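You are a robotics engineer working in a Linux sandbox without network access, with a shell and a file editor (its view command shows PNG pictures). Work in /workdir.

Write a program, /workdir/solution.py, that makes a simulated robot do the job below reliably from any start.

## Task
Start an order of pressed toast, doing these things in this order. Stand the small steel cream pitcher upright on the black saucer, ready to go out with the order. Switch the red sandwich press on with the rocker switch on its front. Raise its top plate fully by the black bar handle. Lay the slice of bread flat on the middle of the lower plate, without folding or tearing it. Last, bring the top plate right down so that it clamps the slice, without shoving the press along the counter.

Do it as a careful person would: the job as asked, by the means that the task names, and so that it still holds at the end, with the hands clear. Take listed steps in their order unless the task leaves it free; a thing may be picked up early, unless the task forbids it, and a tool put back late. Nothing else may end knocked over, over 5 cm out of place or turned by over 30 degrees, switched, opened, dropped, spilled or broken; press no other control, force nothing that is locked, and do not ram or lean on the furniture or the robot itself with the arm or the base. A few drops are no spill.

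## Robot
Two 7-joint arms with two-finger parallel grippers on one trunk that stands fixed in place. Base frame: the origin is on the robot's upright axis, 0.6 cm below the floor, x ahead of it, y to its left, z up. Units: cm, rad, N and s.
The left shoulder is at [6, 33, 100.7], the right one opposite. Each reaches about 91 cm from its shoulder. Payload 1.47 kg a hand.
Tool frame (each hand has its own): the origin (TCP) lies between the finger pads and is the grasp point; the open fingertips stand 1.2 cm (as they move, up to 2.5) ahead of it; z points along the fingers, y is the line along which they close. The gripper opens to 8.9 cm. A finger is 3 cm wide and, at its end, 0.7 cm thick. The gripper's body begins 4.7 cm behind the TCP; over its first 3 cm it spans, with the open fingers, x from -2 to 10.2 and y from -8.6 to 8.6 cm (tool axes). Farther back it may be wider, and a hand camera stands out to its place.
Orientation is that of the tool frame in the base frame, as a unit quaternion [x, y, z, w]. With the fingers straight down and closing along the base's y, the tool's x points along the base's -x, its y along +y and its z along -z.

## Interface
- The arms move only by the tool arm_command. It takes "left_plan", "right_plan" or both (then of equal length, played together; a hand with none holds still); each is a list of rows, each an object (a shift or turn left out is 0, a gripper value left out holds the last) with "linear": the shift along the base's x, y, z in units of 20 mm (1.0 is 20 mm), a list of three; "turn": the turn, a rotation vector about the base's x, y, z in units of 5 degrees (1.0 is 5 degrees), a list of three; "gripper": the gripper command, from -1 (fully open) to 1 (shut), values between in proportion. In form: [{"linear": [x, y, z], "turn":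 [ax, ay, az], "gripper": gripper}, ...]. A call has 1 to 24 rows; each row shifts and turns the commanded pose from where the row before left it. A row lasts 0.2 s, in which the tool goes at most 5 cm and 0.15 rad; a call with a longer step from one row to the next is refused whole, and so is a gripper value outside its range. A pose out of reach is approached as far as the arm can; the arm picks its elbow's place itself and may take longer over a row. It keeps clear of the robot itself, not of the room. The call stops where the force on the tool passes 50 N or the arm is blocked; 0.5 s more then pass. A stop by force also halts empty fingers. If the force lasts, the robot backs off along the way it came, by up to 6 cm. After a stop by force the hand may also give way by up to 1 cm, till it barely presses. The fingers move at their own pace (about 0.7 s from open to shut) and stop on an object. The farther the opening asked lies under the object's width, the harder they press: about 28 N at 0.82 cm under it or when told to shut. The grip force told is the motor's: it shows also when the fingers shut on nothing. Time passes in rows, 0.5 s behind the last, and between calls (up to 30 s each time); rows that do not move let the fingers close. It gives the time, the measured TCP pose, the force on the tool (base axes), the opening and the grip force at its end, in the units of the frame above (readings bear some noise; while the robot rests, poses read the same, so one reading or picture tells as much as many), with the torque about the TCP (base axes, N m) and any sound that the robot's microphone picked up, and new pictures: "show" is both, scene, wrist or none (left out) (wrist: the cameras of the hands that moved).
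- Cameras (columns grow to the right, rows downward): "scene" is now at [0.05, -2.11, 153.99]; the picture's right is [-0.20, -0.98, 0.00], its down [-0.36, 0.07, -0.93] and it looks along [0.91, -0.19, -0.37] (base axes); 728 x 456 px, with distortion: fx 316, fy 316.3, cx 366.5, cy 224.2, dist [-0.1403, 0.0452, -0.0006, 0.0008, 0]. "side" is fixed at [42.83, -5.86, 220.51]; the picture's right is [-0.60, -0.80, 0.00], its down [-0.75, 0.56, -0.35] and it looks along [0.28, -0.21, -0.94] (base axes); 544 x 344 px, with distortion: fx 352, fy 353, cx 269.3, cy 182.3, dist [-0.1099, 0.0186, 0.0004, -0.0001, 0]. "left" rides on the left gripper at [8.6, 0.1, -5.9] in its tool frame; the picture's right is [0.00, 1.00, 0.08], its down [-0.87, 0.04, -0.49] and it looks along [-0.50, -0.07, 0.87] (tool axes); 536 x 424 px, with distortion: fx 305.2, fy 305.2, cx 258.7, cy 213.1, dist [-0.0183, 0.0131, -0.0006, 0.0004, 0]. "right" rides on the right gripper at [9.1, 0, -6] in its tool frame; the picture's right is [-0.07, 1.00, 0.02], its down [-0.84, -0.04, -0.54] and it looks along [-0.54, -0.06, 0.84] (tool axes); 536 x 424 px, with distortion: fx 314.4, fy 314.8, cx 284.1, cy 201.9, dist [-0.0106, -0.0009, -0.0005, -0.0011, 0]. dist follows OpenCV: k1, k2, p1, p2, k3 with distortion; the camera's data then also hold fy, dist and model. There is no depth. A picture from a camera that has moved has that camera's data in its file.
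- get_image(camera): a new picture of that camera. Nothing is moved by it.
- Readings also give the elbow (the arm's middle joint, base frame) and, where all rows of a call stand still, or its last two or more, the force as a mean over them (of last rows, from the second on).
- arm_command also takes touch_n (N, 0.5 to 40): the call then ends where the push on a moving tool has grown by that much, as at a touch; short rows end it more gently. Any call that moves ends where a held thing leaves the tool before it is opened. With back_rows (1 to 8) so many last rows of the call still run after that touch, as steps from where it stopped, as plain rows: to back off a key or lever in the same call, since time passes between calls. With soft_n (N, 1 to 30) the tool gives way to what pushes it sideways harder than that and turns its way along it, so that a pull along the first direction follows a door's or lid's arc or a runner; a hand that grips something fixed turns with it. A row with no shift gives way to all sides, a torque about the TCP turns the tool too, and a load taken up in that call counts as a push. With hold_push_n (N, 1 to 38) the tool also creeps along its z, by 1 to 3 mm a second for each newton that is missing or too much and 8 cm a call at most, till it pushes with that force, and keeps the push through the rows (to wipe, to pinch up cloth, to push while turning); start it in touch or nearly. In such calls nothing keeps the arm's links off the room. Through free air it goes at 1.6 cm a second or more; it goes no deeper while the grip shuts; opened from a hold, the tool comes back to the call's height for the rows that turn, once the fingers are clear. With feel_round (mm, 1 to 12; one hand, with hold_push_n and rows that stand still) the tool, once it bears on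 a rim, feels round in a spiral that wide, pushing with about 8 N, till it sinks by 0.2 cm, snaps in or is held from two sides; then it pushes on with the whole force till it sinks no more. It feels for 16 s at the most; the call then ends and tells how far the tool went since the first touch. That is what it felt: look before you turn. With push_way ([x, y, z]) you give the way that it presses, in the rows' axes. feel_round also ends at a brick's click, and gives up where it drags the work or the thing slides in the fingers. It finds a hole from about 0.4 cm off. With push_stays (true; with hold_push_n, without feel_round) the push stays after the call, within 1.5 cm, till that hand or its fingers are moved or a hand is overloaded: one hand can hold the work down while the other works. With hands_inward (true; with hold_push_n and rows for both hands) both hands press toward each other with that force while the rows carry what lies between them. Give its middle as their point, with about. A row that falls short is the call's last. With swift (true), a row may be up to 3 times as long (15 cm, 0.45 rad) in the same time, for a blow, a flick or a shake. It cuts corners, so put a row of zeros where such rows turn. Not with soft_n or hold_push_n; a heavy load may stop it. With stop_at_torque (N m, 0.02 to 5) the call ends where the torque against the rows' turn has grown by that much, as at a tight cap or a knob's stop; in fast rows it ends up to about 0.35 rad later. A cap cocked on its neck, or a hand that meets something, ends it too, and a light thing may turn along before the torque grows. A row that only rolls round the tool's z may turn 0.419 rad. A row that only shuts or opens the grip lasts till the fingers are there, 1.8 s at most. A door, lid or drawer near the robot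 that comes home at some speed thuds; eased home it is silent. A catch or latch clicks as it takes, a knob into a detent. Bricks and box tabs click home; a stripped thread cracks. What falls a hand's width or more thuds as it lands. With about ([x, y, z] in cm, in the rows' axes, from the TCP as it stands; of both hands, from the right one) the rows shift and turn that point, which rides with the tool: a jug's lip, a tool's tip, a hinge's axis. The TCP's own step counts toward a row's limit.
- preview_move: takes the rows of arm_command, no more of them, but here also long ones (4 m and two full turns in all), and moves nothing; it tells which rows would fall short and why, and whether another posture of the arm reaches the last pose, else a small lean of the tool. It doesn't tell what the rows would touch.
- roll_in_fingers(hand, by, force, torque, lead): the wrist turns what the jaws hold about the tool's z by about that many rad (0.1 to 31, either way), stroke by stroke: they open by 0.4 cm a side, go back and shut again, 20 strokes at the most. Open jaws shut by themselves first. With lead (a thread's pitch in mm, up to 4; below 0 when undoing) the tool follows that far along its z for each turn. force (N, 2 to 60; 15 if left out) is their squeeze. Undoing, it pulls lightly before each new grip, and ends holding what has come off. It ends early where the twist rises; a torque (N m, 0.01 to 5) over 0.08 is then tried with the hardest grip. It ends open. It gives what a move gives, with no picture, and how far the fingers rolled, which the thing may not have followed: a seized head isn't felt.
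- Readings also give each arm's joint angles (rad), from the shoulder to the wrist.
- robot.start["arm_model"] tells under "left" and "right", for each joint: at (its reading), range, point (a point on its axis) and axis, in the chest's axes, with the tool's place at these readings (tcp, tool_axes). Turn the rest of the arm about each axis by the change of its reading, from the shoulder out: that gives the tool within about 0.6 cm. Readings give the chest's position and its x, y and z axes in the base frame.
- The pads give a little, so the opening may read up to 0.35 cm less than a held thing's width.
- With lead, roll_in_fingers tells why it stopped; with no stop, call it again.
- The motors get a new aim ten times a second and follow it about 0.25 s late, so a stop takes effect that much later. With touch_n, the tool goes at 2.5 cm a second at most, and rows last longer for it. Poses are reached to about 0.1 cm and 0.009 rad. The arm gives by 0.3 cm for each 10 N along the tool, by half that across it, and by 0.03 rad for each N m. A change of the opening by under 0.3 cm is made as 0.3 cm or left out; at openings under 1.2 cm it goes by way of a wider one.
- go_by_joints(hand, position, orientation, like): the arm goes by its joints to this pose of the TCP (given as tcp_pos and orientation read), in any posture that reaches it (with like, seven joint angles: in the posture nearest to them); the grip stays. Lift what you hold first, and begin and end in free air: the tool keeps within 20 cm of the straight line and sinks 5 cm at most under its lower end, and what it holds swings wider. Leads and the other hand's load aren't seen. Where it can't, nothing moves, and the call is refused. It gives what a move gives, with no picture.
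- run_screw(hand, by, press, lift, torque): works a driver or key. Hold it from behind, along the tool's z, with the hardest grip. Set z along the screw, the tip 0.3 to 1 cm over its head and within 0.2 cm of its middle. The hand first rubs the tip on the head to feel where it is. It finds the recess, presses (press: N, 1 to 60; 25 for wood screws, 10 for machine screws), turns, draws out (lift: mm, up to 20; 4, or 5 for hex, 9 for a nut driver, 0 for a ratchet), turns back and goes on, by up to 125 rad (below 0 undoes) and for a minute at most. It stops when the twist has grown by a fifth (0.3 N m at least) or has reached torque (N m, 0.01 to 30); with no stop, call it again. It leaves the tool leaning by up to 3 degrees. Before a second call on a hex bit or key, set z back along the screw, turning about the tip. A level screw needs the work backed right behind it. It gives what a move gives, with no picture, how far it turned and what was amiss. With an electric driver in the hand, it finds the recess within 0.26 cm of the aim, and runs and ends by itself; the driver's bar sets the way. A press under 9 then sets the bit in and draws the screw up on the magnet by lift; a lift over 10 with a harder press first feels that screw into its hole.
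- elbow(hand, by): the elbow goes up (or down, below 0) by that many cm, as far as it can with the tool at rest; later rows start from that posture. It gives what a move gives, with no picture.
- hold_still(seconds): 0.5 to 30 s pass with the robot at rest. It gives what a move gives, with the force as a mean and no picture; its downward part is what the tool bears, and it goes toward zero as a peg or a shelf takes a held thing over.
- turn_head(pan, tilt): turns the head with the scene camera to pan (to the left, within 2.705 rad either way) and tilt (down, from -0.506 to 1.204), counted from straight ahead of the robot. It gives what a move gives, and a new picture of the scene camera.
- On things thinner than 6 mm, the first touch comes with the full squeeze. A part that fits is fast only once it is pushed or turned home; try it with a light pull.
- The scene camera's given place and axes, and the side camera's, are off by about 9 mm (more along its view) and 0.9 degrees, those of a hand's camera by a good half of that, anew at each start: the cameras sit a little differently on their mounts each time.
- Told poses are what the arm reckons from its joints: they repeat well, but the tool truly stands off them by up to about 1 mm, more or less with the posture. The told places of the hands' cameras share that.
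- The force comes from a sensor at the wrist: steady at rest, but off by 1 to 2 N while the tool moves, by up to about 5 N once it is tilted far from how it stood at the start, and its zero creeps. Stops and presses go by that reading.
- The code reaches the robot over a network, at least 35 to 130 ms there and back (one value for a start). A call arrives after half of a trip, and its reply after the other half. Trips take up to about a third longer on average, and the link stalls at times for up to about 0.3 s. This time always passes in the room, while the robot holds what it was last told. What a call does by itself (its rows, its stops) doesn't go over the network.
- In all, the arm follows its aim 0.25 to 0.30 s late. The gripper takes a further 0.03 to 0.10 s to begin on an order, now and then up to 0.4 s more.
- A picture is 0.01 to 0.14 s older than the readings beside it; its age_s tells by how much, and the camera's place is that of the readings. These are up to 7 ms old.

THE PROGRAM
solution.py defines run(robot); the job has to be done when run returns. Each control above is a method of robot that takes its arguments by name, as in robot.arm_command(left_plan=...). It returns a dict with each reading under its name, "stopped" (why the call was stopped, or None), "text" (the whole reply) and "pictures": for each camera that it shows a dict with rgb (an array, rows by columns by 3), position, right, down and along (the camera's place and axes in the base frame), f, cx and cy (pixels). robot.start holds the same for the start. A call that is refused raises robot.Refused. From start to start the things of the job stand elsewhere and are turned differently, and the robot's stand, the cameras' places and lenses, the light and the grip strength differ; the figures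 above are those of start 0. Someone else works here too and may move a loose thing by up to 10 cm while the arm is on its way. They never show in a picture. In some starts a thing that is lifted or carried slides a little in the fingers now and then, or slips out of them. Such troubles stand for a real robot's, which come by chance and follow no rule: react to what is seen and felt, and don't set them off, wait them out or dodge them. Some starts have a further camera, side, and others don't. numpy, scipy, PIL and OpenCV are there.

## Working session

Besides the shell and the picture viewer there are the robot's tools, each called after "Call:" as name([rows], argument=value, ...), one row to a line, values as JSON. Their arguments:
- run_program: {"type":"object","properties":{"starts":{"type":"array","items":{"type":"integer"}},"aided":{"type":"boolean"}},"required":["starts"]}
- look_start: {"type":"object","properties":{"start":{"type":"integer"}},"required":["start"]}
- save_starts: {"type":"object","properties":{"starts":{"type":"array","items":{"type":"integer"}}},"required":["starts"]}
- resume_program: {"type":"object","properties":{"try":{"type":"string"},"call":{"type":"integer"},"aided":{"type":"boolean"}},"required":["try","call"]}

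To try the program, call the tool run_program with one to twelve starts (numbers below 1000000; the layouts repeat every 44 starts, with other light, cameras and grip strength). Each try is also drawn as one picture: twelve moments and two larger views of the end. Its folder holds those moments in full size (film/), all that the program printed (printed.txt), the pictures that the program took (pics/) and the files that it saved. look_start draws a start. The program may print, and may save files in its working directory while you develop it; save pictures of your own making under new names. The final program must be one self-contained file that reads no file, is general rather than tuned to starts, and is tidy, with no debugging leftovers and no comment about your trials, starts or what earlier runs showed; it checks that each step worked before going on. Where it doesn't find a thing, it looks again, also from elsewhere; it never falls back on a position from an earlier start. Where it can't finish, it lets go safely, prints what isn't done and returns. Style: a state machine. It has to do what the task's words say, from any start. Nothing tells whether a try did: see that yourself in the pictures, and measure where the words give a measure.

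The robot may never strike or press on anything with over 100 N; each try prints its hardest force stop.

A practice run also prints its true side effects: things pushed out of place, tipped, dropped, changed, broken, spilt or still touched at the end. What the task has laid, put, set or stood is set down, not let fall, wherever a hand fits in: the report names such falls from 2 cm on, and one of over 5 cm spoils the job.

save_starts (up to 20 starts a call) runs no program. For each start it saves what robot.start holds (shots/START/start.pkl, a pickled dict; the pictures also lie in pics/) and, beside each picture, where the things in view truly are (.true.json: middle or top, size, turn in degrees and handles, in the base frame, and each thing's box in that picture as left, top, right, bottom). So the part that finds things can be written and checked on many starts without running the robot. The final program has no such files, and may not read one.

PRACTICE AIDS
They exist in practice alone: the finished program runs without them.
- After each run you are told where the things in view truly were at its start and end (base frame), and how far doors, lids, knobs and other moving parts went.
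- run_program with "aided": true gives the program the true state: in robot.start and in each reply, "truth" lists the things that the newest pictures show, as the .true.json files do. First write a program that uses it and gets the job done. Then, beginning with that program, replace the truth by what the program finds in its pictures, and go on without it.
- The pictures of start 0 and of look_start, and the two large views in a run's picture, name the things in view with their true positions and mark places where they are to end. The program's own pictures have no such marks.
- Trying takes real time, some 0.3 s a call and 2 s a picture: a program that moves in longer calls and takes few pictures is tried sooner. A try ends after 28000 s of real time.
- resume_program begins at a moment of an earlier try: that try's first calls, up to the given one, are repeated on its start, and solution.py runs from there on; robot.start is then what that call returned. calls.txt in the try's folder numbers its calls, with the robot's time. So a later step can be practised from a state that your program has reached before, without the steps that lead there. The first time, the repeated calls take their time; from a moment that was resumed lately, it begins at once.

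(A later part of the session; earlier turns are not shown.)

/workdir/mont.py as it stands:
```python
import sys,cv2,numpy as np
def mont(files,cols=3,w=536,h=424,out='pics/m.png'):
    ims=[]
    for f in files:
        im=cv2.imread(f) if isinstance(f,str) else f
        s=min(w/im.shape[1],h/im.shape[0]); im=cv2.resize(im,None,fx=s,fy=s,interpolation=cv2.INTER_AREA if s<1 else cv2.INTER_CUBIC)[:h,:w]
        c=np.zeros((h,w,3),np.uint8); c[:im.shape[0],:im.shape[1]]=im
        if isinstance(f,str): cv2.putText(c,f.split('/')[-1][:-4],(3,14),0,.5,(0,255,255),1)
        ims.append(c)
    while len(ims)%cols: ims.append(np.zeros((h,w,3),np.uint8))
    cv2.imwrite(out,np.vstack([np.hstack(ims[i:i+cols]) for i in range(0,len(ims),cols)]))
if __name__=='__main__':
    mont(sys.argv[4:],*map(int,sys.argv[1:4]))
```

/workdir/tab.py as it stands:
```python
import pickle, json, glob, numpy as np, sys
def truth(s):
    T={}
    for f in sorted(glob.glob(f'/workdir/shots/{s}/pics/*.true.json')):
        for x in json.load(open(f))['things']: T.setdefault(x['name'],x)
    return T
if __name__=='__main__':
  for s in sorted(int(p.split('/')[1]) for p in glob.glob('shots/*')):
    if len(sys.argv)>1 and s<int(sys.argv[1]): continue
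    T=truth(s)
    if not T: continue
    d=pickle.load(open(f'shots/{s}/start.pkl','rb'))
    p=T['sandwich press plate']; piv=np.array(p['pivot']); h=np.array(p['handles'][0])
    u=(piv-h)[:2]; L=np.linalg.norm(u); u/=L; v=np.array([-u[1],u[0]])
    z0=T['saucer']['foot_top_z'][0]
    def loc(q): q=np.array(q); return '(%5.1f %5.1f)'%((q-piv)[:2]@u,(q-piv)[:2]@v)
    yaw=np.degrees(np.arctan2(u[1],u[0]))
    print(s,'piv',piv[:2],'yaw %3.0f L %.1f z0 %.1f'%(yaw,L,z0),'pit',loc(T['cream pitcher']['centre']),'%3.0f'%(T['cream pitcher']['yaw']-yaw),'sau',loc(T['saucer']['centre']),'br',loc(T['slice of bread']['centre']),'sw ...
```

```bash
cd /workdir && cat src/d_body.py; cat src/b_arm.py
```

```text
# ---------------------------------------------------------------- planning and moving

class Trouble(Exception):
    """A step did not work out."""


class Body:
    """The robot: its readings, its moves, and the choice of hand and posture for them.

    One hand at most is busy; the other arm stands in its rest posture meanwhile."""

    def __init__(self, robot):
        self.robot = robot
        self.now = dict(robot.start)
        chest = np.array(self.now["chest position"])
        self.arms = {hand: Arm(self.now["arm_model"][hand], chest) for hand in HANDS}
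        self.aim = {hand: self.pose(hand) for hand in HANDS}
        self.rest = {hand: self.joints(hand) for hand in HANDS}
        self.asked = dict.fromkeys(HANDS)
        self.busy = None
        self.chosen, self.shunned = [], []

    def call(self, control, **arguments):
        reply = getattr(self.robot, control)(**arguments)
        self.now.update(reply)
        return reply

    def pose(self, hand):
        return np.array(self.now[hand + "_tcp_pos"]), Rotation.from_quat(self.now[hand + "_orientation"]).as_matrix()

    def joints(self, hand):
        return np.array(self.now[hand + "_joint angles"])

    def opening(self, hand):
        return float(np.clip(self.now[hand + "_opening"], 0, OPEN))

    def force(self, hand):
        return np.array(self.now[hand + "_wrist_force"])

    def squeeze(self, hand):
        return self.now[hand + "_grip_force"]

    def heard(self, sound):
        return sound in self.now["text"]

    def glide(self, hand, poses, step=3.0, swing=0.12, opening=None, lag=1.5, **options):
        """Goes through the poses in rows of at most that step and swing; tells why it stopped, if it did."""
        way = [self.aim[hand]]
        for pose in poses:
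            way += between(way[-1], pose, step, swing)
        rows = [{"linear": ((b[0] - a[0]) / 2).tolist(), "turn": (np.degrees(rotvec(b[1] @ a[1].T)) / 5).tolist()}
                for a, b in zip(way, way[1:])]
        if opening not in (None, self.asked[hand]):
            rows[0]["gripper"], self.asked[hand] = float(1 - 2 * opening / OPEN), opening
        for first in range(0, len(rows), 24):
            part = rows[first:first + 24]
            stopped = self.call("arm_command", **{hand + "_plan": part}, **options)["stopped"]
            if stopped:
                self.aim[hand], self.asked[hand] = self.pose(hand), None
                return stopped
        self.aim[hand] = way[-1]
        if np.linalg.norm(self.aim[hand][0] - self.pose(hand)[0]) > lag:
            self.aim[hand] = self.pose(hand)
            return "the hand fell short"
        if "hold_push_n" in options:
            self.aim[hand] = (self.pose(hand)[0], way[-1][1])
        return None

    def move(self, hand, poses, **options):
        """A glide that has to get to its end."""
        stopped = self.glide(hand, poses, **options)
        if stopped:
            self.give_up(stopped)

    def give_up(self, reason):
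        """Ends the chosen way; others are preferred to it from now on."""
        self.shunned += self.chosen
        raise Trouble(reason)

    def shifted(self, hand, shift):
        return [(self.aim[hand][0] + shift, self.aim[hand][1])]

    def grip(self, hand, opening):
        self.glide(hand, [self.aim[hand]], opening=opening)

    def own_parts(self, hand):
        """Distance functions of the trunk, the head and the other arm."""
        other = HANDS[hand == "left"]
        centres = self.arms[other].balls(self.rest[other][None], OPEN)[0][0, HAND_BALLS:]
        tcp = self.arms[other].pose(self.rest[other][None])[0][0]
        shoulder, elbow, wrist = self.arms[other].shoulder, centres[4:6].mean(0), centres[11:13].mean(0)
        return {"mast": rod((-9, 0, 70), (-7, 0, 150), 5), "head": rod((-5, -3, 155), (-5, 3, 155), 10),
                "other column": rod(shoulder - 30 * UP, shoulder, 8), "other upper arm": rod(shoulder, elbow, 10),
                "other forearm": rod(elbow, wrist, 10), "other hand": rod(centres[13], tcp, 11)}

    def strain(self, hand, q, opening, solids, touched=()):
        """For each posture its least clearance, and a cost that grows near things and joint stops.

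        The fingers are not held against the solids named in touched."""
        arm = self.arms[hand]
        centres, radii = arm.balls(q, opening)
        radii = radii + 1.0 * (np.arange(len(radii)) >= HAND_BALLS + 2)
        gaps = [np.delete(solid(centres) - radii, SHOULDER_BALL, 1)[:, FINGER_BALLS * (name in touched):].min(1)
                for name, solid in {**solids, **self.own_parts(hand)}.items()]
        outer = np.r_[0, 12, FINGER_BALLS:HAND_BALLS, HAND_BALLS + 11:len(radii)]
        inner = np.arange(HAND_BALLS, HAND_BALLS + 4)
        apart = np.linalg.norm(centres[:, outer, None] - centres[:, None, inner], axis=-1)
        gaps.append((apart - radii[outer, None] - radii[inner]).min((1, 2)))
        gaps.append((rod(arm.shoulder - 30 * UP, arm.shoulder, 7.5)(centres[:, outer]) - radii[outer]).min(1))
        gaps = np.array(gaps)
        return gaps.min(0), 3 * np.exp(-np.maximum(gaps, -9)).sum(0) + 3 * np.exp(-arm.slack(q) / 0.15)

    def hand_room(self, hand, q, solids):
        """For each posture, how far the gripper is from the nearest thing."""
        centres, radii = self.arms[hand].balls(q, self.opening(hand))
        return np.min([(solid(centres) - radii)[:, :HAND_BALLS].min(1) for solid in solids.values()], 0)

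    def plan(self, ways, stages, hands=HANDS):
        """Tries ways on the model arms; gives (cost, hand, first posture, way) for the clear ones, the best first.

        A way is (cost, poses, note). A stage is (opening, solids, touched) and holds on the
        stretch up to the pose of the same number."""
        if not ways:
            return []
        positions = np.array([[pose[0] for pose in way[1]] for way in ways])
        axes = np.array([[pose[1] for pose in way[1]] for way in ways])
        liking = np.array([way[0] for way in ways], float)
        rough = np.zeros(len(ways))
        for k, (opening, solids, touched) in enumerate(stages):
            balls = hand_balls(opening)
            centres = positions[:, k, None] + balls[:, :3] @ axes[:, k].transpose(0, 2, 1)
            gaps = np.array([(solid(centres) - balls[:, 3])[:, FINGER_BALLS * (name in touched):].min(1)
                             for name, solid in solids.items()])
            rough = np.maximum(rough, np.where(gaps.min(0) > 0, 3 * np.exp(-np.abs(gaps)).sum(0), np.inf))
        found = []
        for hand in hands:
            reach = np.linalg.norm(positions - 24.7 * axes[..., 2] - self.arms[hand].shoulder, axis=-1).max(1)
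            order = [k for k in np.argsort(rough + liking) if np.isfinite(rough[k]) and reach[k] < 72.5]
            for first in range(0, len(order), 40):
                batch = np.array(order[first:first + 40])
                if found and rough[batch[0]] + liking[batch[0]] > min(f[0] for f in found) - 0.2:
                    break
                postures = self.arms[hand].postures(positions[batch, 0], axes[batch, 0])
                found += [(cost + liking[batch[k]] + 0.5 * (self.busy not in (hand, None)), hand, q, ways[batch[k]])
                          for cost, q, k in self.rehearse(hand, *postures, positions[batch], axes[batch], stages)]
        return sorted(found, key=lambda f: f[0])

    def choose(self, ways, stages, hands=HANDS):
        """Takes a hand to the first pose of the best way; gives the hand, the poses and the note."""
        opening, solids, _ = stages[0]
        for _, hand, q, way in self.plan(ways, stages, hands)[:12]:
            cost=_ #DBG
            poses, note = way[1:]
            if self.busy != hand:
                self.park(solids)
                self.busy = hand
            if opening < self.opening(hand) - 0.3:
                self.grip(hand, opening)
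            if self.travel(hand, q, solids, poses[0]) and (np.abs(q - self.joints(hand)).max() < 0.2
                                                           or self.can_go(hand, poses[1:], stages)):
                print('   chose',hand,round(cost,2),getattr(note,'args',[0,note])[1:],q.round(2)) #DBG
                self.chosen = [q]
                if opening > self.opening(hand) + 0.3:
                    self.grip(hand, opening)
                return hand, poses, note
        raise Trouble("no hand has a clear way")

    def park(self, solids):
        if self.busy and not any(self.travel(self.busy, self.rest[self.busy], solids) for _ in range(2)):
            raise Trouble("the arm has no clear way back")
        self.busy = None

    def settle(self, hand, solids, eye, sights):
        """Gives an arm a rest posture that keeps off the lines from the eye to these points, and takes it there."""
        arm = self.arms[hand]
        q = np.random.default_rng(0).uniform((-2, -1.4, -1, 1.3, 0, 0.4, 0), (2, 0.2, 1, 2.7, 0, 2.0, 0), (1500, 7))
        centres, radii = arm.balls(q, OPEN)
        aside = np.min([(rod(eye, sight, 0)(centres) - radii).min(1) for sight in sights], 0)
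        room = self.hand_room(hand, q, solids)
        gap, strain = self.strain(hand, q, OPEN, solids)
        cost = (strain + 3 * np.exp(-aside / 8) + 3 * np.exp(-room / 5) + 5 * np.exp(-np.maximum(gap, -9) / 2.5)
                + np.exp(-(centres[..., 0].min(1) + 15) / 4) + 0.2 * np.linalg.norm(q - (0, -0.7, 0, 2, 0, 1.4, 0), axis=1))
        self.busy = hand
        for k in np.argsort(cost)[:6]:
            if self.travel(hand, q[k], solids):
                print('   rest',hand,cost[k].round(2),aside[k].round(1),gap[k].round(1),q[k].round(2)) #DBG
                self.rest[hand], self.busy = self.joints(hand), None
                return
        raise Trouble("the arm has no clear way to a rest")

    def can_go(self, hand, poses, stages):
        """Whether the way through these poses is clear from the present posture."""
        positions, axes = (np.array([part]) for part in zip(self.aim[hand], *poses))
        return bool(self.rehearse(hand, self.joints(hand)[None], np.zeros(1, int), positions, axes, stages))

    def rehearse(self, hand, q, index, positions, axes, stages):
        """Runs the model arm from each posture along the way of its index; gives (cost, first posture, index)
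        for the clear runs. Postures like that of a way given up cost more."""
        arm, first, cost, slack = self.arms[hand], q, np.zeros(len(q)), np.full(len(q), np.inf)
        for k, stage in enumerate(stages):
            before = max(k - 1, 0)
            shift = positions[:, k] - positions[:, before]
            spin = rotvec(axes[:, k] @ axes[:, before].transpose(0, 2, 1))
            n = int(1 + max(np.linalg.norm(shift, axis=1).max() / 6, np.linalg.norm(spin, axis=1).max() / 0.25))
            for part in np.arange(1, n + 1) / n:
                if not len(q):
                    return []
                last = q
                q, rest = arm.follow(q, (positions[:, before] + part * shift)[index],
                                     (Rotation.from_rotvec(part * spin).as_matrix() @ axes[:, before])[index])
                gap, strain = self.strain(hand, q, *stage)
                jump = np.abs(q - last).max(1)
                cost = np.maximum(cost, strain + 4 * np.maximum(jump - 0.3, 0))
                slack = np.minimum(slack, arm.slack(q))
                keep = (rest < 0.1) & (gap > 0) & (slack > 0.06)
                q, index, first, cost, slack = q[keep], index[keep], first[keep], cost[keep], slack[keep]
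        cost += 0.04 * np.linalg.norm(first - self.joints(hand), axis=1) + 0.05 * np.abs(first[:, 4])
        cost += 2 * np.exp(-slack / 0.25)
        cost += sum(2 * np.exp(-np.linalg.norm(first - shunned, axis=1)) for shunned in self.shunned)
        return list(zip(cost, first, index))

    def route(self, hand, goal, solids):
        """Postures, from the present one to the goal, between which the joints can go straight."""
        arm, start, opening = self.arms[hand], self.joints(hand), self.opening(hand)
        ends = self.strain(hand, np.array([start, goal]), opening, solids)[0]
        parts = np.linspace(0, 1, 22)[:, None]

        def clear(a, b):
            q = (a[:, None] + (b - a)[:, None] * parts).reshape(-1, 7)
            need = np.minimum(*(gap - 0.3 + 2 * np.abs(q - end).max(1) for gap, end in zip(ends, (start, goal))))
            return (self.strain(hand, q, opening, solids)[0] > np.minimum(need, 1.5)).reshape(len(a), -1).all(1)

        if clear(start[None], goal[None])[0]:
            return [start, goal]
        random = np.random.default_rng(0)
        trees = [[[start]], [[goal]]]
        for spread in np.linspace(0.15, 0.6, 10):
            tips = [np.array([path[-1] for path in tree]) for tree in trees]
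            a, b = (random.choice(tip, 70) for tip in tips)
            via = a + (b - a) * random.beta(0.6, 0.6, (70, 1)) + random.normal(0, spread, (70, 7))
            via = via[(arm.slack(via) > 0.1) & (self.strain(hand, via, opening, solids)[0] > 1.5)]
            if not len(via):
                continue
            nearest = [np.linalg.norm((via[:, None] - tip)[..., :6], axis=-1).argmin(1) for tip in tips]
            free = [clear(tip[near], via) for tip, near in zip(tips, nearest)]
            routes = [trees[0][nearest[0][k]] + [via[k]] + trees[1][nearest[1][k]][::-1]
                      for k in np.flatnonzero(free[0] & free[1])]
            if routes:
                rest, route = min(routes, key=lambda r: np.linalg.norm(np.diff(r, axis=0), axis=1).sum())[1:], [start]
                while rest:
                    k = max(np.flatnonzero(clear(np.tile(route[-1], (len(rest), 1)), np.array(rest))), default=0)
                    route, rest = route + [rest[k]], rest[k + 1:]
                return route
            for tree, near, ok in zip(trees, nearest, free):
                tree += [tree[near[k]] + [via[k]] for k in np.flatnonzero(ok)]
        return None

    def travel(self, hand, goal, solids, pose=None, detours=2):
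        """Takes the arm to a posture, and tells whether it got there. Moves by the joints need free air,
        so the tool is led by rows over a first or last stretch that lies close to things. Should the
        arm take another posture than the one asked, the rest of the way is planned anew."""
        arm, route = self.arms[hand], self.route(hand, goal, solids)
        if route is None:
            print('   no route',hand,goal.round(2)) #DBG
            return False
        way = np.vstack([np.linspace(a, b, 8 + 8 * int(np.abs((b - a) / [1, 1, 1, 1, 1, 1, 3]).max()), endpoint=False)
                         for a, b in zip(route, route[1:])] + [goal])
        poses = list(zip(*arm.pose(way)))
        poses[-1] = pose or poses[-1]
        free = self.hand_room(hand, way, solids) > 4.5
        first, last = np.r_[free[:3], True].argmax(), len(way) - 1 - np.r_[free[:-4:-1], True].argmax()
        self.move(hand, poses[1:first + 1])
        for k in (*range(8, last, 8), last):
            try:
                stopped = self.call("go_by_joints", hand=hand, position=poses[k][0].tolist(), like=way[k].tolist(),
                                    orientation=Rotation.from_matrix(poses[k][1]).as_quat().tolist())["stopped"]
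            except self.robot.Refused:
                print('   refused',first,k,last,len(way),self.hand_room(hand,way,solids)[max(k-8,0):k+1].round(1),way[k]) #DBG
                return False
            self.aim[hand] = self.pose(hand) if stopped else poses[k]
            if np.abs(way[k]-self.joints(hand)).max()>.3: print('   POSTURE',k,last,way[k],(way[k]-self.joints(hand)).round(2)) #DBG
            if stopped:
                raise Trouble(stopped)
            if np.abs(way[k] - self.joints(hand)).max() > 0.7:
                return k < last and detours > 0 and self.travel(hand, goal, solids, pose, detours - 1)
        self.move(hand, poses[last + 1:])
        if np.abs(goal-self.joints(hand)).max()>.3: print('   LED off',(goal-self.joints(hand)).round(2)) #DBG
        return True
# ---------------------------------------------------------------- arm model

# Balls that cover the right arm's links (the left arm is its mirror image): the number of
# joints that carry the ball, its place from the shoulder with all joints at zero, its radius.
LINK_BALLS = np.array([
    (2, 0, 5, 1, 6.2), (2, 0, 5, 10, 5.8), (2, 0, 1, 17, 5.5), (3, 1.5, 1, 23, 5.5),
    (3, 5.2, 2, 29.3, 5.8), (4, 5.2, -6, 29.3, 5.8), (4, 1.5, -6, 35, 5), (4, -2.5, -3, 41, 5),
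    (4, -2.5, 0, 47, 4.6), (5, -2.5, -2.5, 52, 4.8), (5, -2.5, -7, 57, 4.2), (5, -2.5, -6, 63.5, 4.6),
    (6, -2.5, 1, 63.5, 4.8), (6, -9.5, 0, 63, 5), (6, -10.1, 0, 68, 4.4), (6, -10.1, 0, 72.5, 4.4)])
FINGER_BALLS, HAND_BALLS = 24, 49
SHOULDER_BALL = HAND_BALLS


def hand_balls(opening):
    """Balls (x, y, z, radius) that cover the gripper in its tool frame, the fingers first."""
    y, tip = opening / 2, lead(opening)
    knuckle = [(x, np.interp(opening, (0, 3, OPEN), (4.5, 5.9, 7.9)),
                np.interp(opening, (0, 3, OPEN), (-4.5, -5.0, -7.1)), 1.0) for x in (-0.7, 0.7)]
    pad = [(x, y + 0.35, tip - back, 0.4) for x in (-1.2, 0, 1.2) for back in (0.4, 1.9, 3.5)]
    finger = pad + [(0, y + 0.75, tip - back, 0.7) for back in (1.5, 2.7, 3.9)]
    side = [*knuckle, (0, y + 1.1, tip - 4.7, 1.1), (0, y + 2.6, tip - 6.2, 1.1), (0, 3.2, -7.2, 2.5),
            (0.8, 2.3, -10.5, 3.0), (-0.8, 2.3, -10.5, 3.0), (0, 4.5, -17, 1.4), (-4.0, 1.0, -9.2, 1.4),
            (-4.0, 1.0, -11.6, 1.4)]
    middle = [(0, 0, -8, 3.4), (0, 0, -13.5, 4.3), (5.3, 0, -10.8, 1.2), (7.2, 0, -9.5, 1.2), (9.5, 0, -7.6, 2.6)]
    mirror = np.array([1, -1, 1, 1])
    return np.vstack([finger, finger * mirror, side, side * mirror, middle])


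class Arm:
    """Kinematics of one arm; all methods work on batches of joint angles."""

    def __init__(self, model, chest):
        self.limits = np.array(model["range"])
        self.points = np.array(model["point"]) + chest
        self.axes = unit(model["axis"])
        self.tcp = np.array(model["tcp"]) + chest
        self.tool = Rotation.from_matrix(np.array(model["tool_axes"]).T).as_matrix()
        spins, shifts = self.links(-np.array([model["at"]]))
        self.points = np.einsum("kij,kj->ki", spins[0, :7], self.points) + shifts[0, :7]
        self.axes = np.einsum("kij,kj->ki", spins[0, :7], self.axes)
        self.tcp, self.tool = spins[0, 7] @ self.tcp + shifts[0, 7], spins[0, 7] @ self.tool
        self.shoulder = self.points[0]
        self.sense = np.sign(self.axes[0, 2])
        self.cover = LINK_BALLS[:, 1:4] * [1, self.sense, 1] + self.shoulder

    def links(self, q):
        spins = np.tile(np.eye(3), (len(q), 8, 1, 1))
        shifts = np.zeros((len(q), 8, 3))
        for k, (point, axis) in enumerate(zip(self.points, self.axes)):
            K = np.cross(np.eye(3), axis)
            a = q[:, k, None, None]
            spins[:, k + 1] = spins[:, k] @ (np.eye(3) + np.sin(a) * K + (1 - np.cos(a)) * (K @ K))
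            shifts[:, k + 1] = shifts[:, k] + (spins[:, k] - spins[:, k + 1]) @ point
        return spins, shifts

    def pose(self, q):
        spins, shifts = self.links(q)
        return spins[:, 7] @ self.tcp + shifts[:, 7], spins[:, 7] @ self.tool

    def follow(self, q, position, axes, rounds=3):
        """Goes to a pose with the least joint motion; gives the joints and what is left of the way."""
        for k in range(rounds + 1):
            spins, shifts = self.links(q)
            tcp = spins[:, 7] @ self.tcp + shifts[:, 7]
            error = np.hstack([(position - tcp) / 30, rotvec(axes @ (spins[:, 7] @ self.tool).transpose(0, 2, 1))])
            if k == rounds:
                return q, 30 * np.linalg.norm(error, axis=1)
            lines = np.einsum("nkij,kj->nki", spins[:, :7], self.axes)
            points = np.einsum("nkij,kj->nki", spins[:, :7], self.points) + shifts[:, :7]
            J = np.concatenate([np.cross(lines, tcp[:, None] - points) / 30, lines], 2)
            step = (J @ np.linalg.solve(J.transpose(0, 2, 1) @ J + 1e-3 * np.eye(6), error[..., None]))[..., 0]
            step /= np.maximum(1, np.abs(step).max(1, keepdims=True) / 0.4)
            q = np.clip(q + step, self.limits[:, 0] + 0.03, self.limits[:, 1] - 0.03)

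    def postures(self, position, axes):
        """Several postures for each of these poses, with the index of the pose that each reaches."""
        seeds = np.array([(swivel, -0.2, -swivel, 1.7, *wrist, 0) for swivel in (-0.9, 0, 0.9)
                          for wrist in ((0, 1.0), (1.5, 1.0), (-1.5, 1.0), (0, -0.7))])
        index = np.repeat(np.arange(len(position)), len(seeds))
        q, position, axes = np.tile(seeds, (len(position), 1)), position[index], axes[index]
        wrist = position - 25 * axes[:, :, 2] - self.shoulder
        q[:, 0] += self.sense * np.arctan2(wrist[:, 1], np.maximum(wrist[:, 0], 5))
        for _ in range(4):
            twist = self.pose(q)[1].transpose(0, 2, 1) @ axes
            roll = np.arctan2(twist[:, 1, 0] - twist[:, 0, 1], twist[:, 0, 0] + twist[:, 1, 1])
            q[:, 6] = wrap(q[:, 6] + self.sense * roll, 2 * np.pi)
            q, rest = self.follow(q, position, axes, 4)
        return q[rest < 0.05], index[rest < 0.05]

    def slack(self, q):
        """How far the joints are from their stops, and the elbow from straight."""
        return np.minimum(np.minimum(q - self.limits[:, 0], self.limits[:, 1] - q).min(1), q[:, 3] - 0.42)

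    def balls(self, q, opening):
        """Centres and radii of the balls that cover gripper and links, in that order."""
        spins, shifts = self.links(q)
        hand = hand_balls(opening)
        link = LINK_BALLS[:, 0].astype(int)
        on_hand = (self.tcp + hand[:, :3] @ self.tool.T) @ spins[:, 7].transpose(0, 2, 1) + shifts[:, 7, None]
        on_links = np.einsum("nkij,kj->nki", spins[:, link], self.cover) + shifts[:, link]
        return np.concatenate([on_hand, on_links], 1), np.r_[hand[:, 3], LINK_BALLS[:, 4]]
```

```bash
cd /workdir && sed -n '68,140p' runs/048_start182/log.txt | cut -c1-220; echo ------; grep -n -A60 '== switch_on' runs/048_start63/log.txt | cut -c1-200 | head -60; ls runs/048_start63 | head -60
```

```text
   chose right 5.38 [(50, 20, -30)] [-0.76 -0.62  0.17  2.93  1.34  1.45 -2.84]
   stopped: stopped in row 12 (right hand): TOUCH [array([-1.1,  0.1, -0.1])]
   pushed 0.2 [-1.91  0.08 -0.1 ] [ 0.97 -0.14 -0.23]
    heard: click 78
   pushed 0.4 [-5.2  -0.95  1.3 ] [ 1.04 -0.13 -0.3 ]
   lamp 205.78651 0.0
== check_raised call 81 t 156.9 real 233
   plate 1.00 0.61 [0.61]
   chose right 0.19 [(0, 70)] [ 0.08 -0.83  0.51  2.23  0.04  1.    0.49]
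   fingers right [-0.34  0.39  1.18] 0.76
   found press <[67.32 -5.91 90.66] 8.6> 0.64  err [ 0.22 -0.11 -0.09] -0.4
   headroom -0.3 overreach -15.1
   chose right 0.21 [(0, 70)] [-0.2  -0.4   0.55  2.08 -0.02  0.7   0.34]
   fingers right [-0.36  0.46  1.13] 0.79
   headroom -0.8 knob [ 32.74 -10.04  26.54]
== shift_press call 93 t 171.9 real 255
   no route right [ 0.59  0.45 -1.11  2.16  1.84  1.75 -0.24]
   no route right [ 0.62  0.36 -1.12  2.15  1.73  1.61 -0.98]
   no route right [ 0.47  0.6  -1.09  1.92  1.75  1.91 -0.94]
   chose right 3.1 [(-30, 10, -105)] [ 0.47  0.6  -1.08  1.92  1.75  1.91  2.2 ]
   stopped: stopped in row 9 (right hand): TOUCH [array([ 0.3, -1.2,  0.2])]
   ease 0.9999999999999029 [-0.01  0.03  0.  ] [-0.7  -2.62  0.1 ]
   ease 0.9999999999999029 [-0.01  0.05  0.01] [-1.34 -4.85  0.2 ]
   ease 0.9999999999999029 [-0.03  0.06  0.01] [ 0.4  -7.34  0.  ]
   ease 0.9999999999999029 [0.01 0.08 0.03] [ 1.16 -8.37 -0.6 ]
   ease 0.9999999999999029 [0.05 0.11 0.04] [  1.88 -10.3   -0.8 ]
   ease 0.9999999999999029 [0.07 0.21 0.08] [  3.52 -11.46  -0.8 ]
   ease 0.9999999999999029 [0.08 0.45 0.1 ] [  3.6  -10.96  -0.6 ]
   ease 0.9999999999999029 [0.07 0.46 0.1 ] [  3.04 -11.99   0.5 ]
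   ease 0.9999999999999029 [0.05 0.83 0.1 ] [  3.49 -10.34   1.1 ]
   ease 0.9999999999999029 [0.09 1.03 0.1 ] [  3.36 -11.84   1.2 ]
== check_raised call 114 t 204.6 real 307
   no route right [ 0.38 -0.11  0.28  1.34 -0.    0.51  0.01]
   no route right [ 0.38 -0.11  0.28  1.34 -0.    0.51  0.01]
check_raised: the arm has no clear way back
== check_raised call 114 t 204.6 real 309
   no route right [ 0.38 -0.11  0.28  1.34 -0.    0.51  0.01]
   no route right [ 0.38 -0.11  0.28  1.34 -0.    0.51  0.01]
check_raised: the arm has no clear way back
== check_raised call 114 t 204.6 real 310
   no route right [ 0.38 -0.11  0.28  1.34 -0.    0.51  0.01]
   no route right [ 0.38 -0.11  0.28  1.34 -0.    0.51  0.01]
check_raised: the arm has no clear way back
------
44:== switch_on call 39 t 78.6 real 121
45-   chose left 0.28 [(-15, 70)] [ 1.38  0.2  -0.88  1.4  -0.47  1.21  1.07]
46-   fingers left [ 0.64 -0.12 -0.6 ] 0.65
47-   found press <[84.68 28.05 92.14] 47.0> 0.44  err [-0.22  0.75 -0.21] 0.9
48-switch_on: the hand's camera does not find the press
49:== switch_on call 41 t 81.1 real 125
50-   chose left 0.21 [(-15, 70)] [ 1.38  0.2  -0.88  1.4  -0.47  1.21  1.07]
51-   fingers left [ 0.67 -0.15 -0.61] 0.68
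52-   found press <[84.68 28.09 92.14] 47.1> 0.44  err [-0.22  0.79 -0.21] 1.0
53-switch_on: the hand's camera does not find the press
54:== switch_on call 43 t 82.4 real 128
55-   chose left 0.21 [(-15, 70)] [ 1.38  0.2  -0.88  1.4  -0.47  1.21  1.07]
56-   fingers left [ 0.66 -0.15 -0.62] 0.68
57-   found press <[84.68 28.07 92.14] 47.0> 0.45  err [-0.22  0.77 -0.21] 1.0
58-switch_on: the hand's camera does not find the press
59:== switch_on call 45 t 83.7 real 131
60-   chose left 0.21 [(-15, 70)] [ 1.38  0.2  -0.88  1.4  -0.47  1.21  1.07]
61-   fingers left [ 0.67 -0.15 -0.63] 0.68
62-   found press <[84.68 28.08 92.14] 47.1> 0.45  err [-0.22  0.78 -0.21] 1.0
63-   chose right 6.4 [(30, 20, -45)] [-0.49  0.79  0.87  1.57  0.91  0.74 -2.68]
64-   stopped: stopped in row 5 (right hand): TOUCH [array([-1.5, -1.6,  0.4])]
65-switch_on: the hand met something short of the rocker
calls.txt
film
film.png
log.txt
pics
printed.txt
s000.pkl
s005.pkl
s009.pkl
s018.pkl
s021.pkl
s036.pkl
s039.pkl
s041.pkl
s043.pkl
s045.pkl
solution.py
v01_survey_scene.pkl
v02_align_scene.pkl
v03_align_right.pkl
v04_check_pitcher_right.pkl
v05_move_pitcher_left.pkl
v06_move_pitcher_left.pkl
v07_check_pitcher_left.pkl
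v08_switch_on_left.pkl
v09_switch_on_left.pkl
v10_switch_on_left.pkl
v11_switch_on_left.pkl
```

```bash
cd /workdir && export OMP_NUM_THREADS=1 OPENBLAS_NUM_THREADS=1; sed -n 1,43p runs/048_start63/log.txt | cut -c1-170; cat t15.py; python3 t15.py 'runs/048_start63/v0[238]*'; cat lib.py
```

```text
== survey call 0 t 0.0 real 0
   found press <[84.26 28.49 92.08] 46.1> 0.67  err [-0.64  1.19 -0.27] 0.1
   found counter <[ 78.59 -16.38  92.08] 41.2> 0.99  
   merit 0.6001039863379183
   found kettle <[63.72 69.82 92.08] 170.2> 0.00  
   found bowl <[83.97 -9.9  92.08] -0.0> 0.98  
   rest left 1.1 11.1 14.5 [ 1.26 -0.65 -0.21  1.42  0.    0.78  0.  ]
   rest right 0.39 31.7 12.3 [ 0.13 -0.31 -0.69  1.75  0.    1.99  0.  ]
== align call 5 t 13.2 real 20
   found press <[84.29 28.49 92.05] 46.2> 0.67  err [-0.61  1.19 -0.3 ] 0.1
   found counter <[ 78.63 -16.39  92.05] 41.2> 0.99  
   merit 0.6050619276483375
   found kettle <[63.73 69.85 92.05] 171.2> 0.00  
   found bowl <[84.01 -9.91 92.05] -0.0> 0.98  
   chose right 0.2 [(0, 70)] [ 0.44  0.28  0.2   1.3   0.02  0.84 -0.12]
   fingers right [-0.22  0.09  0.58] 0.86
   found press <[84.87 27.34 92.08] 45.7> 0.79  err [-0.03  0.04 -0.27] -0.4
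   found kettle <[64.67 68.87 92.08] 170.7> 0.00  
   found bowl <[ 84.28 -11.05  92.08] -0.0> 0.98  err [-0.12 -0.05 -0.32] 0.0
== feel_counter call 9 t 19.9 real 34
   chose right 3.19 [(24, 30, 50)] [ 1.3   0.55 -0.01  1.43 -0.07  0.46  1.67]
   stopped: stopped in row 10 (right hand): TOUCH [array([ 0. , -0.2,  0.6])]
   stopped: stopped in row 17 (right hand): TOUCH [array([-0.2, -0.9, -0.1])]
   felt 92.14139417984705 0.059644944271653344 [-0.35 76.69 -0.85]
== check_pitcher call 18 t 40.0 real 61
   chose right 0.26 [(0, 70)] [ 1.58  0.53 -0.71  1.17  0.13  0.85  0.31]
   fingers right [-0.24  0.06  0.55] 0.75
   found saucer <[39.95 40.02 92.14] 0.0> 0.63  err [-0.05  0.22 -0.26] 0.0
   found pitcher <[65.69 38.12 92.14] 111.0> 0.62  err [ 0.2   0.06 -0.26] -1.0
   dial <[64.67 68.87 92.08] 176.7> 0.73453873
== move_pitcher call 21 t 44.1 real 67
   chose left 2.53 [(84, 86, 7.4)] [ 0.4   0.64 -0.83  1.    0.39  1.68  1.9 ]
   fingers left [ 0.72 -0.09 -0.57] 0.59
   found pitcher <[65.49 37.8  92.14] 111.0> 0.64  err [ 0.01 -0.27 -0.26] -1.0
   found saucer <[39.79 39.69 92.14] -0.0> 0.50  err [-0.21 -0.11 -0.26] 0.0
   stopped: stopped in row 19 (left hand): TOUCH [array([ 0. , -0.2, -2.7])]
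   sunk -0.04
== check_pitcher call 36 t 76.2 real 116
   chose left 0.36 [(30, 70)] [ 1.15 -0.61 -0.35  2.28 -0.83  1.83  2.08]
   fingers left [ 0.67 -0.18 -0.57] 0.61
   found saucer <[39.86 40.17 92.14] -0.0> 0.76  err [-0.14  0.37 -0.26] 0.0
   found pitcher <[39.98 40.65 93.04] 111.0> 0.65  err [-0.08  0.49 -0.26] 0.0
   dial <[64.67 68.87 92.08] 154.7> 0.0
from lib import *
fs=sum([sorted(glob.glob(a)) for a in sys.argv[1:]],[])
mont([label(pickle.load(open(f,'rb'))['rgb'][:,:,::-1].copy(),f[5:-4].replace('_start',':'),400) for f in fs],3,400,316)
import glob
for _f in sorted(glob.glob('/workdir/src/*.py')): exec(compile(open(_f).read(),_f,'exec'))
import pickle, json, sys, time
from mont import mont
from tab import truth
from dev.cam import load
def start(s): return pickle.load(open(f'/workdir/shots/{s}/start.pkl','rb'))
np.set_printoptions(precision=2,suppress=True,linewidth=170)
CAL11={'left':np.array([.38,-.36,-.1]),'right':np.array([-.4,.37,-.42])}
def v11(f):
    f=glob.glob('/workdir/runs/'+f[:3]+'_start11/v'+f[3:]+'*')[0]; p=pickle.load(open(f,'rb')); v=View(p); v.p=p
    if 'pose' in p:
        v.at=v.at-p['pose'][1]@CAL11['left' if 'left' in f else 'right']; b=hand_balls(p['opening']); v.hide(p['pose'][0]+b[:,:3]@p['pose'][1].T,b[:,3]+.5)
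    return v
def draw(v,things,k=2,crop=None):
    im=cv2.resize((255*(v.rgb[:,:,::-1]/255.)**.8*(.6+.4*v.shown[...,None])).astype(np.uint8),None,fx=k,fy=k,interpolation=cv2.INTER_CUBIC)
    allp=[]
    for P in things:
        for p in (v.pixels(P)+.5)*k:
            if np.abs(p).max()<1e4: cv2.circle(im,tuple(p.astype(int)),1 if k>1.5 else 0,(0,255,0),-1); allp.append(p)
    if crop and allp:
        a=np.clip(np.min(allp,0)-crop,0,np.array(im.shape[1::-1])-10).astype(int); b=np.maximum(np.max(allp,0)+crop,10).astype(int); im=im[a[1]:b[1],a[0]:b[0]]
    return im
def head(s):
    d=start(s); v=View(d['pictures']['scene'])
    for h in HANDS:
        c,r=Arm(d['arm_model'][h],np.array(d['chest position'])).balls(np.array([d[h+'_joint angles']]),OPEN); v.hide(c[0],r+1.2)
    return v
def tplaces(T):
    z0=T['saucer']['foot_top_z'][0]; p=T['sandwich press plate']; o={}
    o['press']=Place(p['pivot'][:2]+[z0],bearing(np.subtract(p['pivot'],p['handles'][0])))
    c=T['cream pitcher']; o['pitcher']=Place(np.r_[c['centre'][:2],z0]-1.55*level(c['yaw']),c['yaw'])
    for n,m in(('saucer','saucer'),('bowl','bowl'),('bread','slice of bread')):
        if m in T: o[n]=Place(T[m]['centre'][:2]+[z0])
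    k=np.array(T['slice of bread']['corners']); o['bread'].yaw=bearing(k[1]-k[0]+k[2]-k[3])
    return o
def vload(f):
    p=pickle.load(open(f,'rb')); v=View(p); v.shown=p['shown'].astype(np.float32); v.p=p; v.K=Kitchen(); v.tag=f.split('runs/')[-1].replace('_start',':').replace('.pkl','')
    for k,x in p['K'].items():
        if isinstance(x,tuple): q=Place(x[1],x[2]); q.score,q.half=x[3:]; x=q
        setattr(v.K,k,x)
    return v
def tplace(T,name):
    t=T.get({'press':'sandwich press plate','pitcher':'cream pitcher','slice':'slice of bread'}.get(name,name))
    if not t: return None
    if name=='press': return Place(np.array(t['pivot'])-HINGE,bearing(t['axis'])-90 if t['now']>30 else bearing(np.subtract(t['pivot'],t['handles'][0])))
    if name=='slice': k=np.array(t['corners']); return Place(np.array(t['centre'])-.62*UP,bearing(k[1]-k[0]+k[2]-k[3]))
    return Place(np.r_[t['centre'][:2],t['foot_top_z'][0]]-1.55*level(t['yaw'])*(name=='pitcher'),t['yaw'])
def label(im,t,w=400):
    im=cv2.resize(im,None,fx=w/im.shape[1],fy=w/im.shape[1],interpolation=cv2.INTER_AREA); cv2.putText(im,t,(3,14),0,.45,(0,255,255),1); return im
```

View /workdir/pics/m.png

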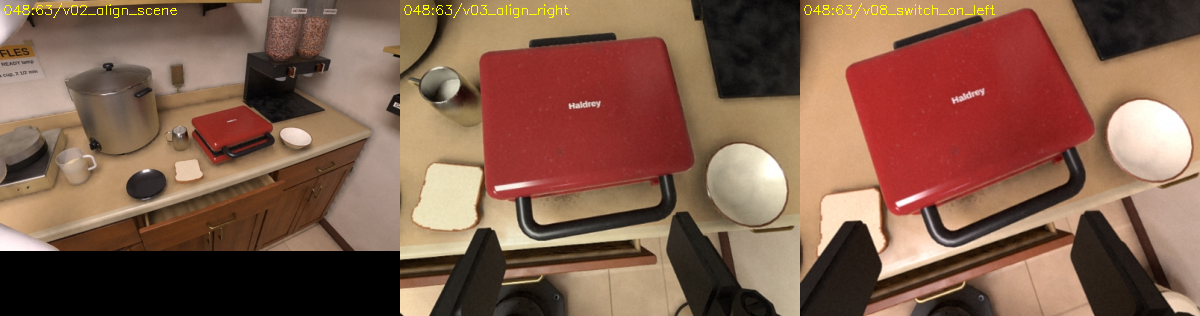

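```bash
cd /workdir && cat src/e_view.py src/g_eyes.py; grep -n "def press_shape" -A48 src/f_find.py
```

```text
# ---------------------------------------------------------------- pictures

class View:
    """One picture, with its camera's place and the maps in which things are looked for."""

    def __init__(self, picture):
        self.at = np.array(picture["position"], float)
        self.axes = np.array([picture["right"], picture["down"], picture["along"]], float)
        self.focal = np.array([picture["f"], picture.get("fy", picture["f"])])
        self.centre = np.array([picture["cx"], picture["cy"]])
        self.distortion = picture.get("dist", np.zeros(5))
        self.rgb = np.asarray(picture["rgb"], np.float32)
        red, green, blue = np.log(cv2.GaussianBlur(self.rgb, (0, 0), 0.6) + 12).transpose(2, 0, 1)
        self.dark, self.pale, self.red, self.grey = -red, blue, red - green, blue - red
        self.crumb = self.pale - 2 * self.red
        self.shown = np.ones(red.shape, np.float32)

    def pixels(self, points):
        seen = (points - self.at) @ self.axes.T
        x, y = np.moveaxis(np.clip(seen[..., :2] / np.maximum(seen[..., 2:], 0.01), -9, 9), -1, 0)
        k1, k2, p1, p2, k3 = self.distortion
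        r2 = np.minimum(x * x + y * y, 2.5)
        radial = np.maximum(1 + k1 * r2 + k2 * r2 ** 2 + k3 * r2 ** 3, 0.7)
        return self.centre + self.focal * np.stack([x * radial + 2 * p1 * x * y + p2 * (r2 + 2 * x * x),
                                                    y * radial + 2 * p2 * x * y + p1 * (r2 + 2 * y * y)], -1)

    def sample(self, image, pixels):
        """The map's values at these pixels: NaN outside the picture and where the robot is in the way."""
        where = np.moveaxis(pixels[..., ::-1], -1, 0)
        return ndimage.map_coordinates(np.where(self.shown > 0, image, np.nan), where, order=1, cval=np.nan)

    def read(self, image, points):
        return self.sample(image, self.pixels(points))

    def hide(self, centres, radii):
        """Marks what these balls cover."""
        for centre, radius in zip(centres, radii):
            if (centre - self.at) @ self.axes[2] > radius + 1:
                hull = cv2.convexHull(self.pixels(centre + radius * BALL).astype(np.int32))
                cv2.fillConvexPoly(self.shown, hull, 0)

    def covered(self, points):
        return ndimage.map_coordinates(self.shown, self.pixels(points).T[::-1], order=0, cval=1) == 0

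    def silhouette(self, bodies, n):
        """Points along the common outline of convex bodies (given by their corners), and the ways outward."""
        hulls = [body[cv2.convexHull(self.pixels(body).astype(np.float32), returnPoints=False)[:, 0]] for body in bodies]
        sides = [unit(np.cross(np.roll(hull, -1, 0) - self.at, hull - self.at)) for hull in hulls]
        points, out = [], []
        for hull, side in zip(hulls, sides):
            loop = np.vstack([hull, hull[:1]])
            run = np.r_[0, np.cumsum(np.linalg.norm(np.diff(unit(loop - self.at), axis=0), axis=1))]
            stops = (np.arange(n) + 0.5) / n * run[-1]
            points.append(np.column_stack([np.interp(stops, run, column) for column in loop.T]))
            out.append(side[np.searchsorted(run, stops) - 1])
        points, out = np.vstack(points), np.vstack(out)
        free = np.all([((points - self.at) @ side.T).max(1) > -1e-3 for side in sides], 0)
        return points[free], out[free]


def ring(radius, height, n=48):
    return radius * level(np.arange(n) * 360 / n) + height * UP


def slab(middle, half, corner, n=32):
    """The corners of a level rectangle with round corners."""
    out = level((np.arange(n) + 0.5) * 360 / n)
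    return middle + np.sign(out) * (np.r_[half, 0] - corner) + corner * out


BALL = np.vstack([ring(cos(a), sin(a), 12) for a in range(-75, 76, 30)])


def edges(view, image, least, points, out, reach):
    """Looks across an outline for where the map falls most steeply outward.

    Gives those pixels, the outward directions and the fall over the least one (NaN where it is hidden)."""
    pixels = view.pixels(points)
    along = unit(view.pixels(points + 0.05 * unit(np.cross(points - view.at, out))) - pixels)
    out = along[:, ::-1] * [1, -1]
    steps = np.arange(-reach - 1, reach + 1.1, 0.25)
    profile = view.sample(image, pixels[:, None] + steps[:, None] * out[:, None])
    fall, steps = ndimage.uniform_filter1d(np.nan_to_num(profile[:, :-8] - profile[:, 8:]), 5, axis=1), steps[4:-4]
    fall = (np.abs(fall) if least < 0 else fall) / abs(least)
    best = (fall * (1 - 0.3 * (steps / (reach + 2)) ** 2)).argmax(1)
    size = np.where(np.isnan(profile[:, profile.shape[1] // 2]), np.nan, fall[np.arange(len(best)), best])
    return pixels + steps[best, None] * out, out, size


def fit(view, guess, outlines, reaches, loose=(3, 3, 0, 0)):
    """Shifts and turns a place, as loosely as told for x, y, z and yaw, till its outlines lie on edges.

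    An outline is (map, least fall, points, ways outward) in the place's frame; with a least fall
    below zero a rise does as well. The place that is given back bears a score: the share of the
    outlines that was found, where a hidden stretch counts as half missed."""
    prior = values = np.r_[guess.at, guess.yaw]
    stiffness = np.maximum(loose, 1e-4) ** -2.0
    points = np.vstack([outline[2] for outline in outlines])

    def misses(v):
        return ((view.pixels(Place(v[:3], v[3]).world(points)) - found) * out).sum(1)

    for reach in reaches:
        place = Place(values[:3], values[3])
        found, out, fall = map(np.concatenate, zip(*(edges(view, image, least, place.world(line), ways @ place.axes.T, reach)
                                                     for image, least, line, ways in outlines)))
        trust = np.clip(2 * np.nan_to_num(fall) - 1, 0, 1)
        for _ in range(3):
            miss = misses(values)
            J = np.column_stack([(misses(values + step) - miss) / 0.01 for step in 0.01 * np.eye(4)])
            weighted = J.T * trust / (1 + (miss / (0.5 * reach)) ** 2) ** 2 / 4
            values = values - np.linalg.solve(weighted @ J + np.diag(stiffness),
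                                              weighted @ miss + stiffness * (values - prior))
    place = Place(values[:3], values[3])
    place.score = (trust * np.exp(-(misses(values) / (0.6 * reach)) ** 2)).sum() / (len(fall) - np.isnan(fall).sum() / 2)
    return place


def contrast(view, image, least, points, out, spots):
    """For each shift of an outline, how well the map is higher just inside it than just outside."""
    rise = view.read(image, spots[:, None] + (points - out)) - view.read(image, spots[:, None] + (points + out))
    rise = np.abs(rise) if least < 0 else rise
    return np.nansum(np.tanh(rise / abs(2 * least)), 1) / (rise.shape[1] - np.isnan(rise).sum(1) / 2)


def peaks(spots, scores, n, apart):
    """The indices of the best few spots that lie that far apart."""
    scores, best = scores.copy(), []
    while len(best) < n and np.isfinite(scores).any():
        best.append(scores.argmax())
        scores[np.linalg.norm(spots - spots[best[-1]], axis=1) < apart] = -np.inf
    return best


def grid(xs, ys, step):
    return xyz(*np.meshgrid(np.arange(*xs, step), np.arange(*ys, step)), 0).reshape(-1, 3)


def finger_shift(view, pose, opening):
    """Where a hand's camera sees its own fingers, against where they are: the error of its told place."""
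    pad = [((-0.01, 0.13), (1.18, 0.25), (1.39, 0.34), (1.48, 0.55), (1.48, 3.6))]
    parts = pad + [((0.13, 0.62), (1.6, 0.4), (1.6, 3.8)), ((0.62, 1.29), (0.84, 1.33), (0.84, 4.6))]
    tip = 0.125 + 0.95 * lead(opening)
    bodies = [pose[0] + [(0.15 + x * end, side * (opening / 2 + y), tip - back)
                         for y in part[0] for x, back in part[1:] for end in (1, -1)] @ pose[1].T
              for part in parts for side in (1, -1)]

    def free_edge(shift):
        points, out = view.silhouette([body + shift for body in bodies], 50)
        z = (points - shift - pose[0]) @ pose[1][:, 2]
        free = z > tip - 3.4
        return points[free] - shift, out[free]

    points, out = free_edge(0)
    spots = np.vstack([grid((-1.5, 1.5), (-1.5, 1.5), 0.12) + z * UP for z in np.arange(-1.6, 1.7, 0.4)]) @ view.axes
    place = Place(spots[contrast(view, view.dark, 0.2, points, 0.12 * out, spots).argmax()])
    for reaches in ((5, 4), (3, 2.5)):
        place = fit(view, place, [(view.dark, 0.2, *free_edge(place.at))], reaches, (1, 1, 1, 0))
    return place

class Eyes:
    """Takes pictures, corrects the cameras' told places, and marks where the robot is in the way."""

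    def __init__(self, body):
        self.body = body
        self.shifts = {hand: [] for hand in HANDS}
        self.as_seen = self.as_it_is = Place((0, 0, 0))

    def correct(self, view):
        view.at = self.as_it_is.world(self.as_seen.local(view.at))
        view.axes = view.axes @ self.as_seen.axes @ self.as_it_is.axes.T

    def hide_arm(self, view, hand, margin):
        centres, radii = self.body.arms[hand].balls(self.body.joints(hand)[None], self.body.opening(hand))
        view.hide(centres[0], radii + margin)

    def head(self, toward=None):
        if toward is None:
            reply = self.body.call("get_image", camera="scene")
        else:
            reply = self.body.call("turn_head", pan=float(toward[0]), tilt=float(np.clip(toward[1], 0, 1.2)))
        view = View(reply["pictures"]["scene"])
        self.correct(view)
        for hand in HANDS:
            self.hide_arm(view, hand, 1.2)
        keep(view,'scene',self.body) #DBG
        return view

    def hand(self, hand, empty=True):
        view = View(self.body.call("get_image", camera=hand)["pictures"][hand])
        (position, axes), opening = self.body.pose(hand), self.body.opening(hand)
        if empty and opening > 2.5 or not self.shifts[hand]:
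            fingers = finger_shift(view, (position, axes), opening)
            self.shifts[hand].append((*fingers.at @ axes, fingers.score ** 8 + 1e-9))
            print('   fingers',hand,fingers.at@axes,round(fingers.score,2)) #DBG
        shifts = np.array(self.shifts[hand])
        view.at = view.at - axes @ np.average(shifts[:, :3], 0, shifts[:, 3])
        balls = hand_balls(opening)
        view.hide(position + balls[:, :3] @ axes.T, balls[:, 3] + 0.5)
        self.hide_arm(view, HANDS[hand == "left"], 1.2)
        keep(view,hand,self.body) #DBG
        return view

9:def press_shape(view, place, raised=0.0):
10-    top = np.vstack([slab((-13.35, 0, z), (11.3 - inset, 15.1 - inset), 1.7 - inset) for z, inset in
11-                     ((8.4, 1.0), (8.7, 0.3), (9.45, 0), (11.05, 0.55), (11.55, 0.7), (11.93, 1.07), (12.07, 1.58))])
12-    base = np.vstack([slab((-12.96, 0, z), (11.68 - inset, 14.84 - inset), max(1.7 - inset, 0.1)) for z, inset in
13-                      ((0.46, 2.07), (0.6, 1.55), (0.98, 1.18), (2.4, 0), (3.13, 0.3))])
14-    tubes = [[(-30.03, 8.5, 8.67), (-30.03, -8.5, 8.67)]] + [[(-28.2, y, 8.87), (-26.3, y, 9.05)] for y in (10.47, -10.47)]
15-    return [(view.red, 0.12, *outline(view, place, [swung(top, raised), base], 90)),
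16-            (view.dark, 0.25, *outline(view, place, [swung(np.vstack([a + BALL, b + BALL]), raised) for a, b in tubes], 16))]
17-
18-
19-def plate_shape(view, place):
20-    """The black lower plate of the open press, without the stretch in front of the hinge."""
21-    points, out = outline(view, place, [slab((-13.6, 0, 5.6), (10.1, 13.6), 0.3)], 120)
22-    free = (points[:, 0] < -5) | (np.abs(points[:, 1]) > 9.5)
23-    return [(view.dark, 0.3, points[free], out[free])]
24-
25-
26-def counter_shape(view, place):
27-    points = xyz(0, np.arange(-40, 71), -COUNTER_THICKNESS)
28-    out = unit(np.cross(points - place.local(view.at), (0, -1, 0)))
29-    return [(view.pale, 0.25, points, out)]
30-
31-
32-def kettle_shape(view, place):
33-    points, out = outline(view, place, [np.vstack([ring(KETTLE_RADIUS - 0.3, 1.5), ring(KETTLE_RADIUS, 29.8)])], 120)
34-    top, foot = points[:, 2] > 29, points[:, 2] < 2
35-    return [(view.dark, 0.1, points[top], out[top]), (-view.dark, 0.1, points[foot], out[foot]),
36-            (view.grey, 0.05, points[~top], out[~top]),
37-            (view.dark, 0.3, *outline(view, place, [BALL * (2.1, 2.1, 1.0) + 34.2 * UP], 20))]
38-
39-
40-def bowl_shape(view, place):
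41-    return [(view.pale, 0.2, *outline(view, place, [ring(BOWL_RADIUS - 0.3, BOWL_HEIGHT)], 60))]
42-
43-
44-def saucer_shape(view, place):
45-    return [(view.grey + 0.2 * view.dark, 0.12, *outline(view, place, [ring(SAUCER_RADIUS - 0.05, SAUCER_HEIGHT - 0.15)], 60))]
46-
47-
48-def pitcher_shape(view, place):
49-    rim = outline(view, place, [ring(PITCHER_RIM - 0.1, PITCHER_HEIGHT)], 48)
50-    return [(view.grey, 0.08, *rim), (view.dark, -0.2, *rim)]
51-
52-
53-def bread_shape(view, place):
54-    return [(view.crumb, 0.4, *outline(view, place, [slab(BREAD_THICKNESS * UP, (5.3, 4.6), 1.6)], 60))]
55-
56-
57-def refine(view, shape, place, doubt, loose=(3, 3, 0, 0)):
```

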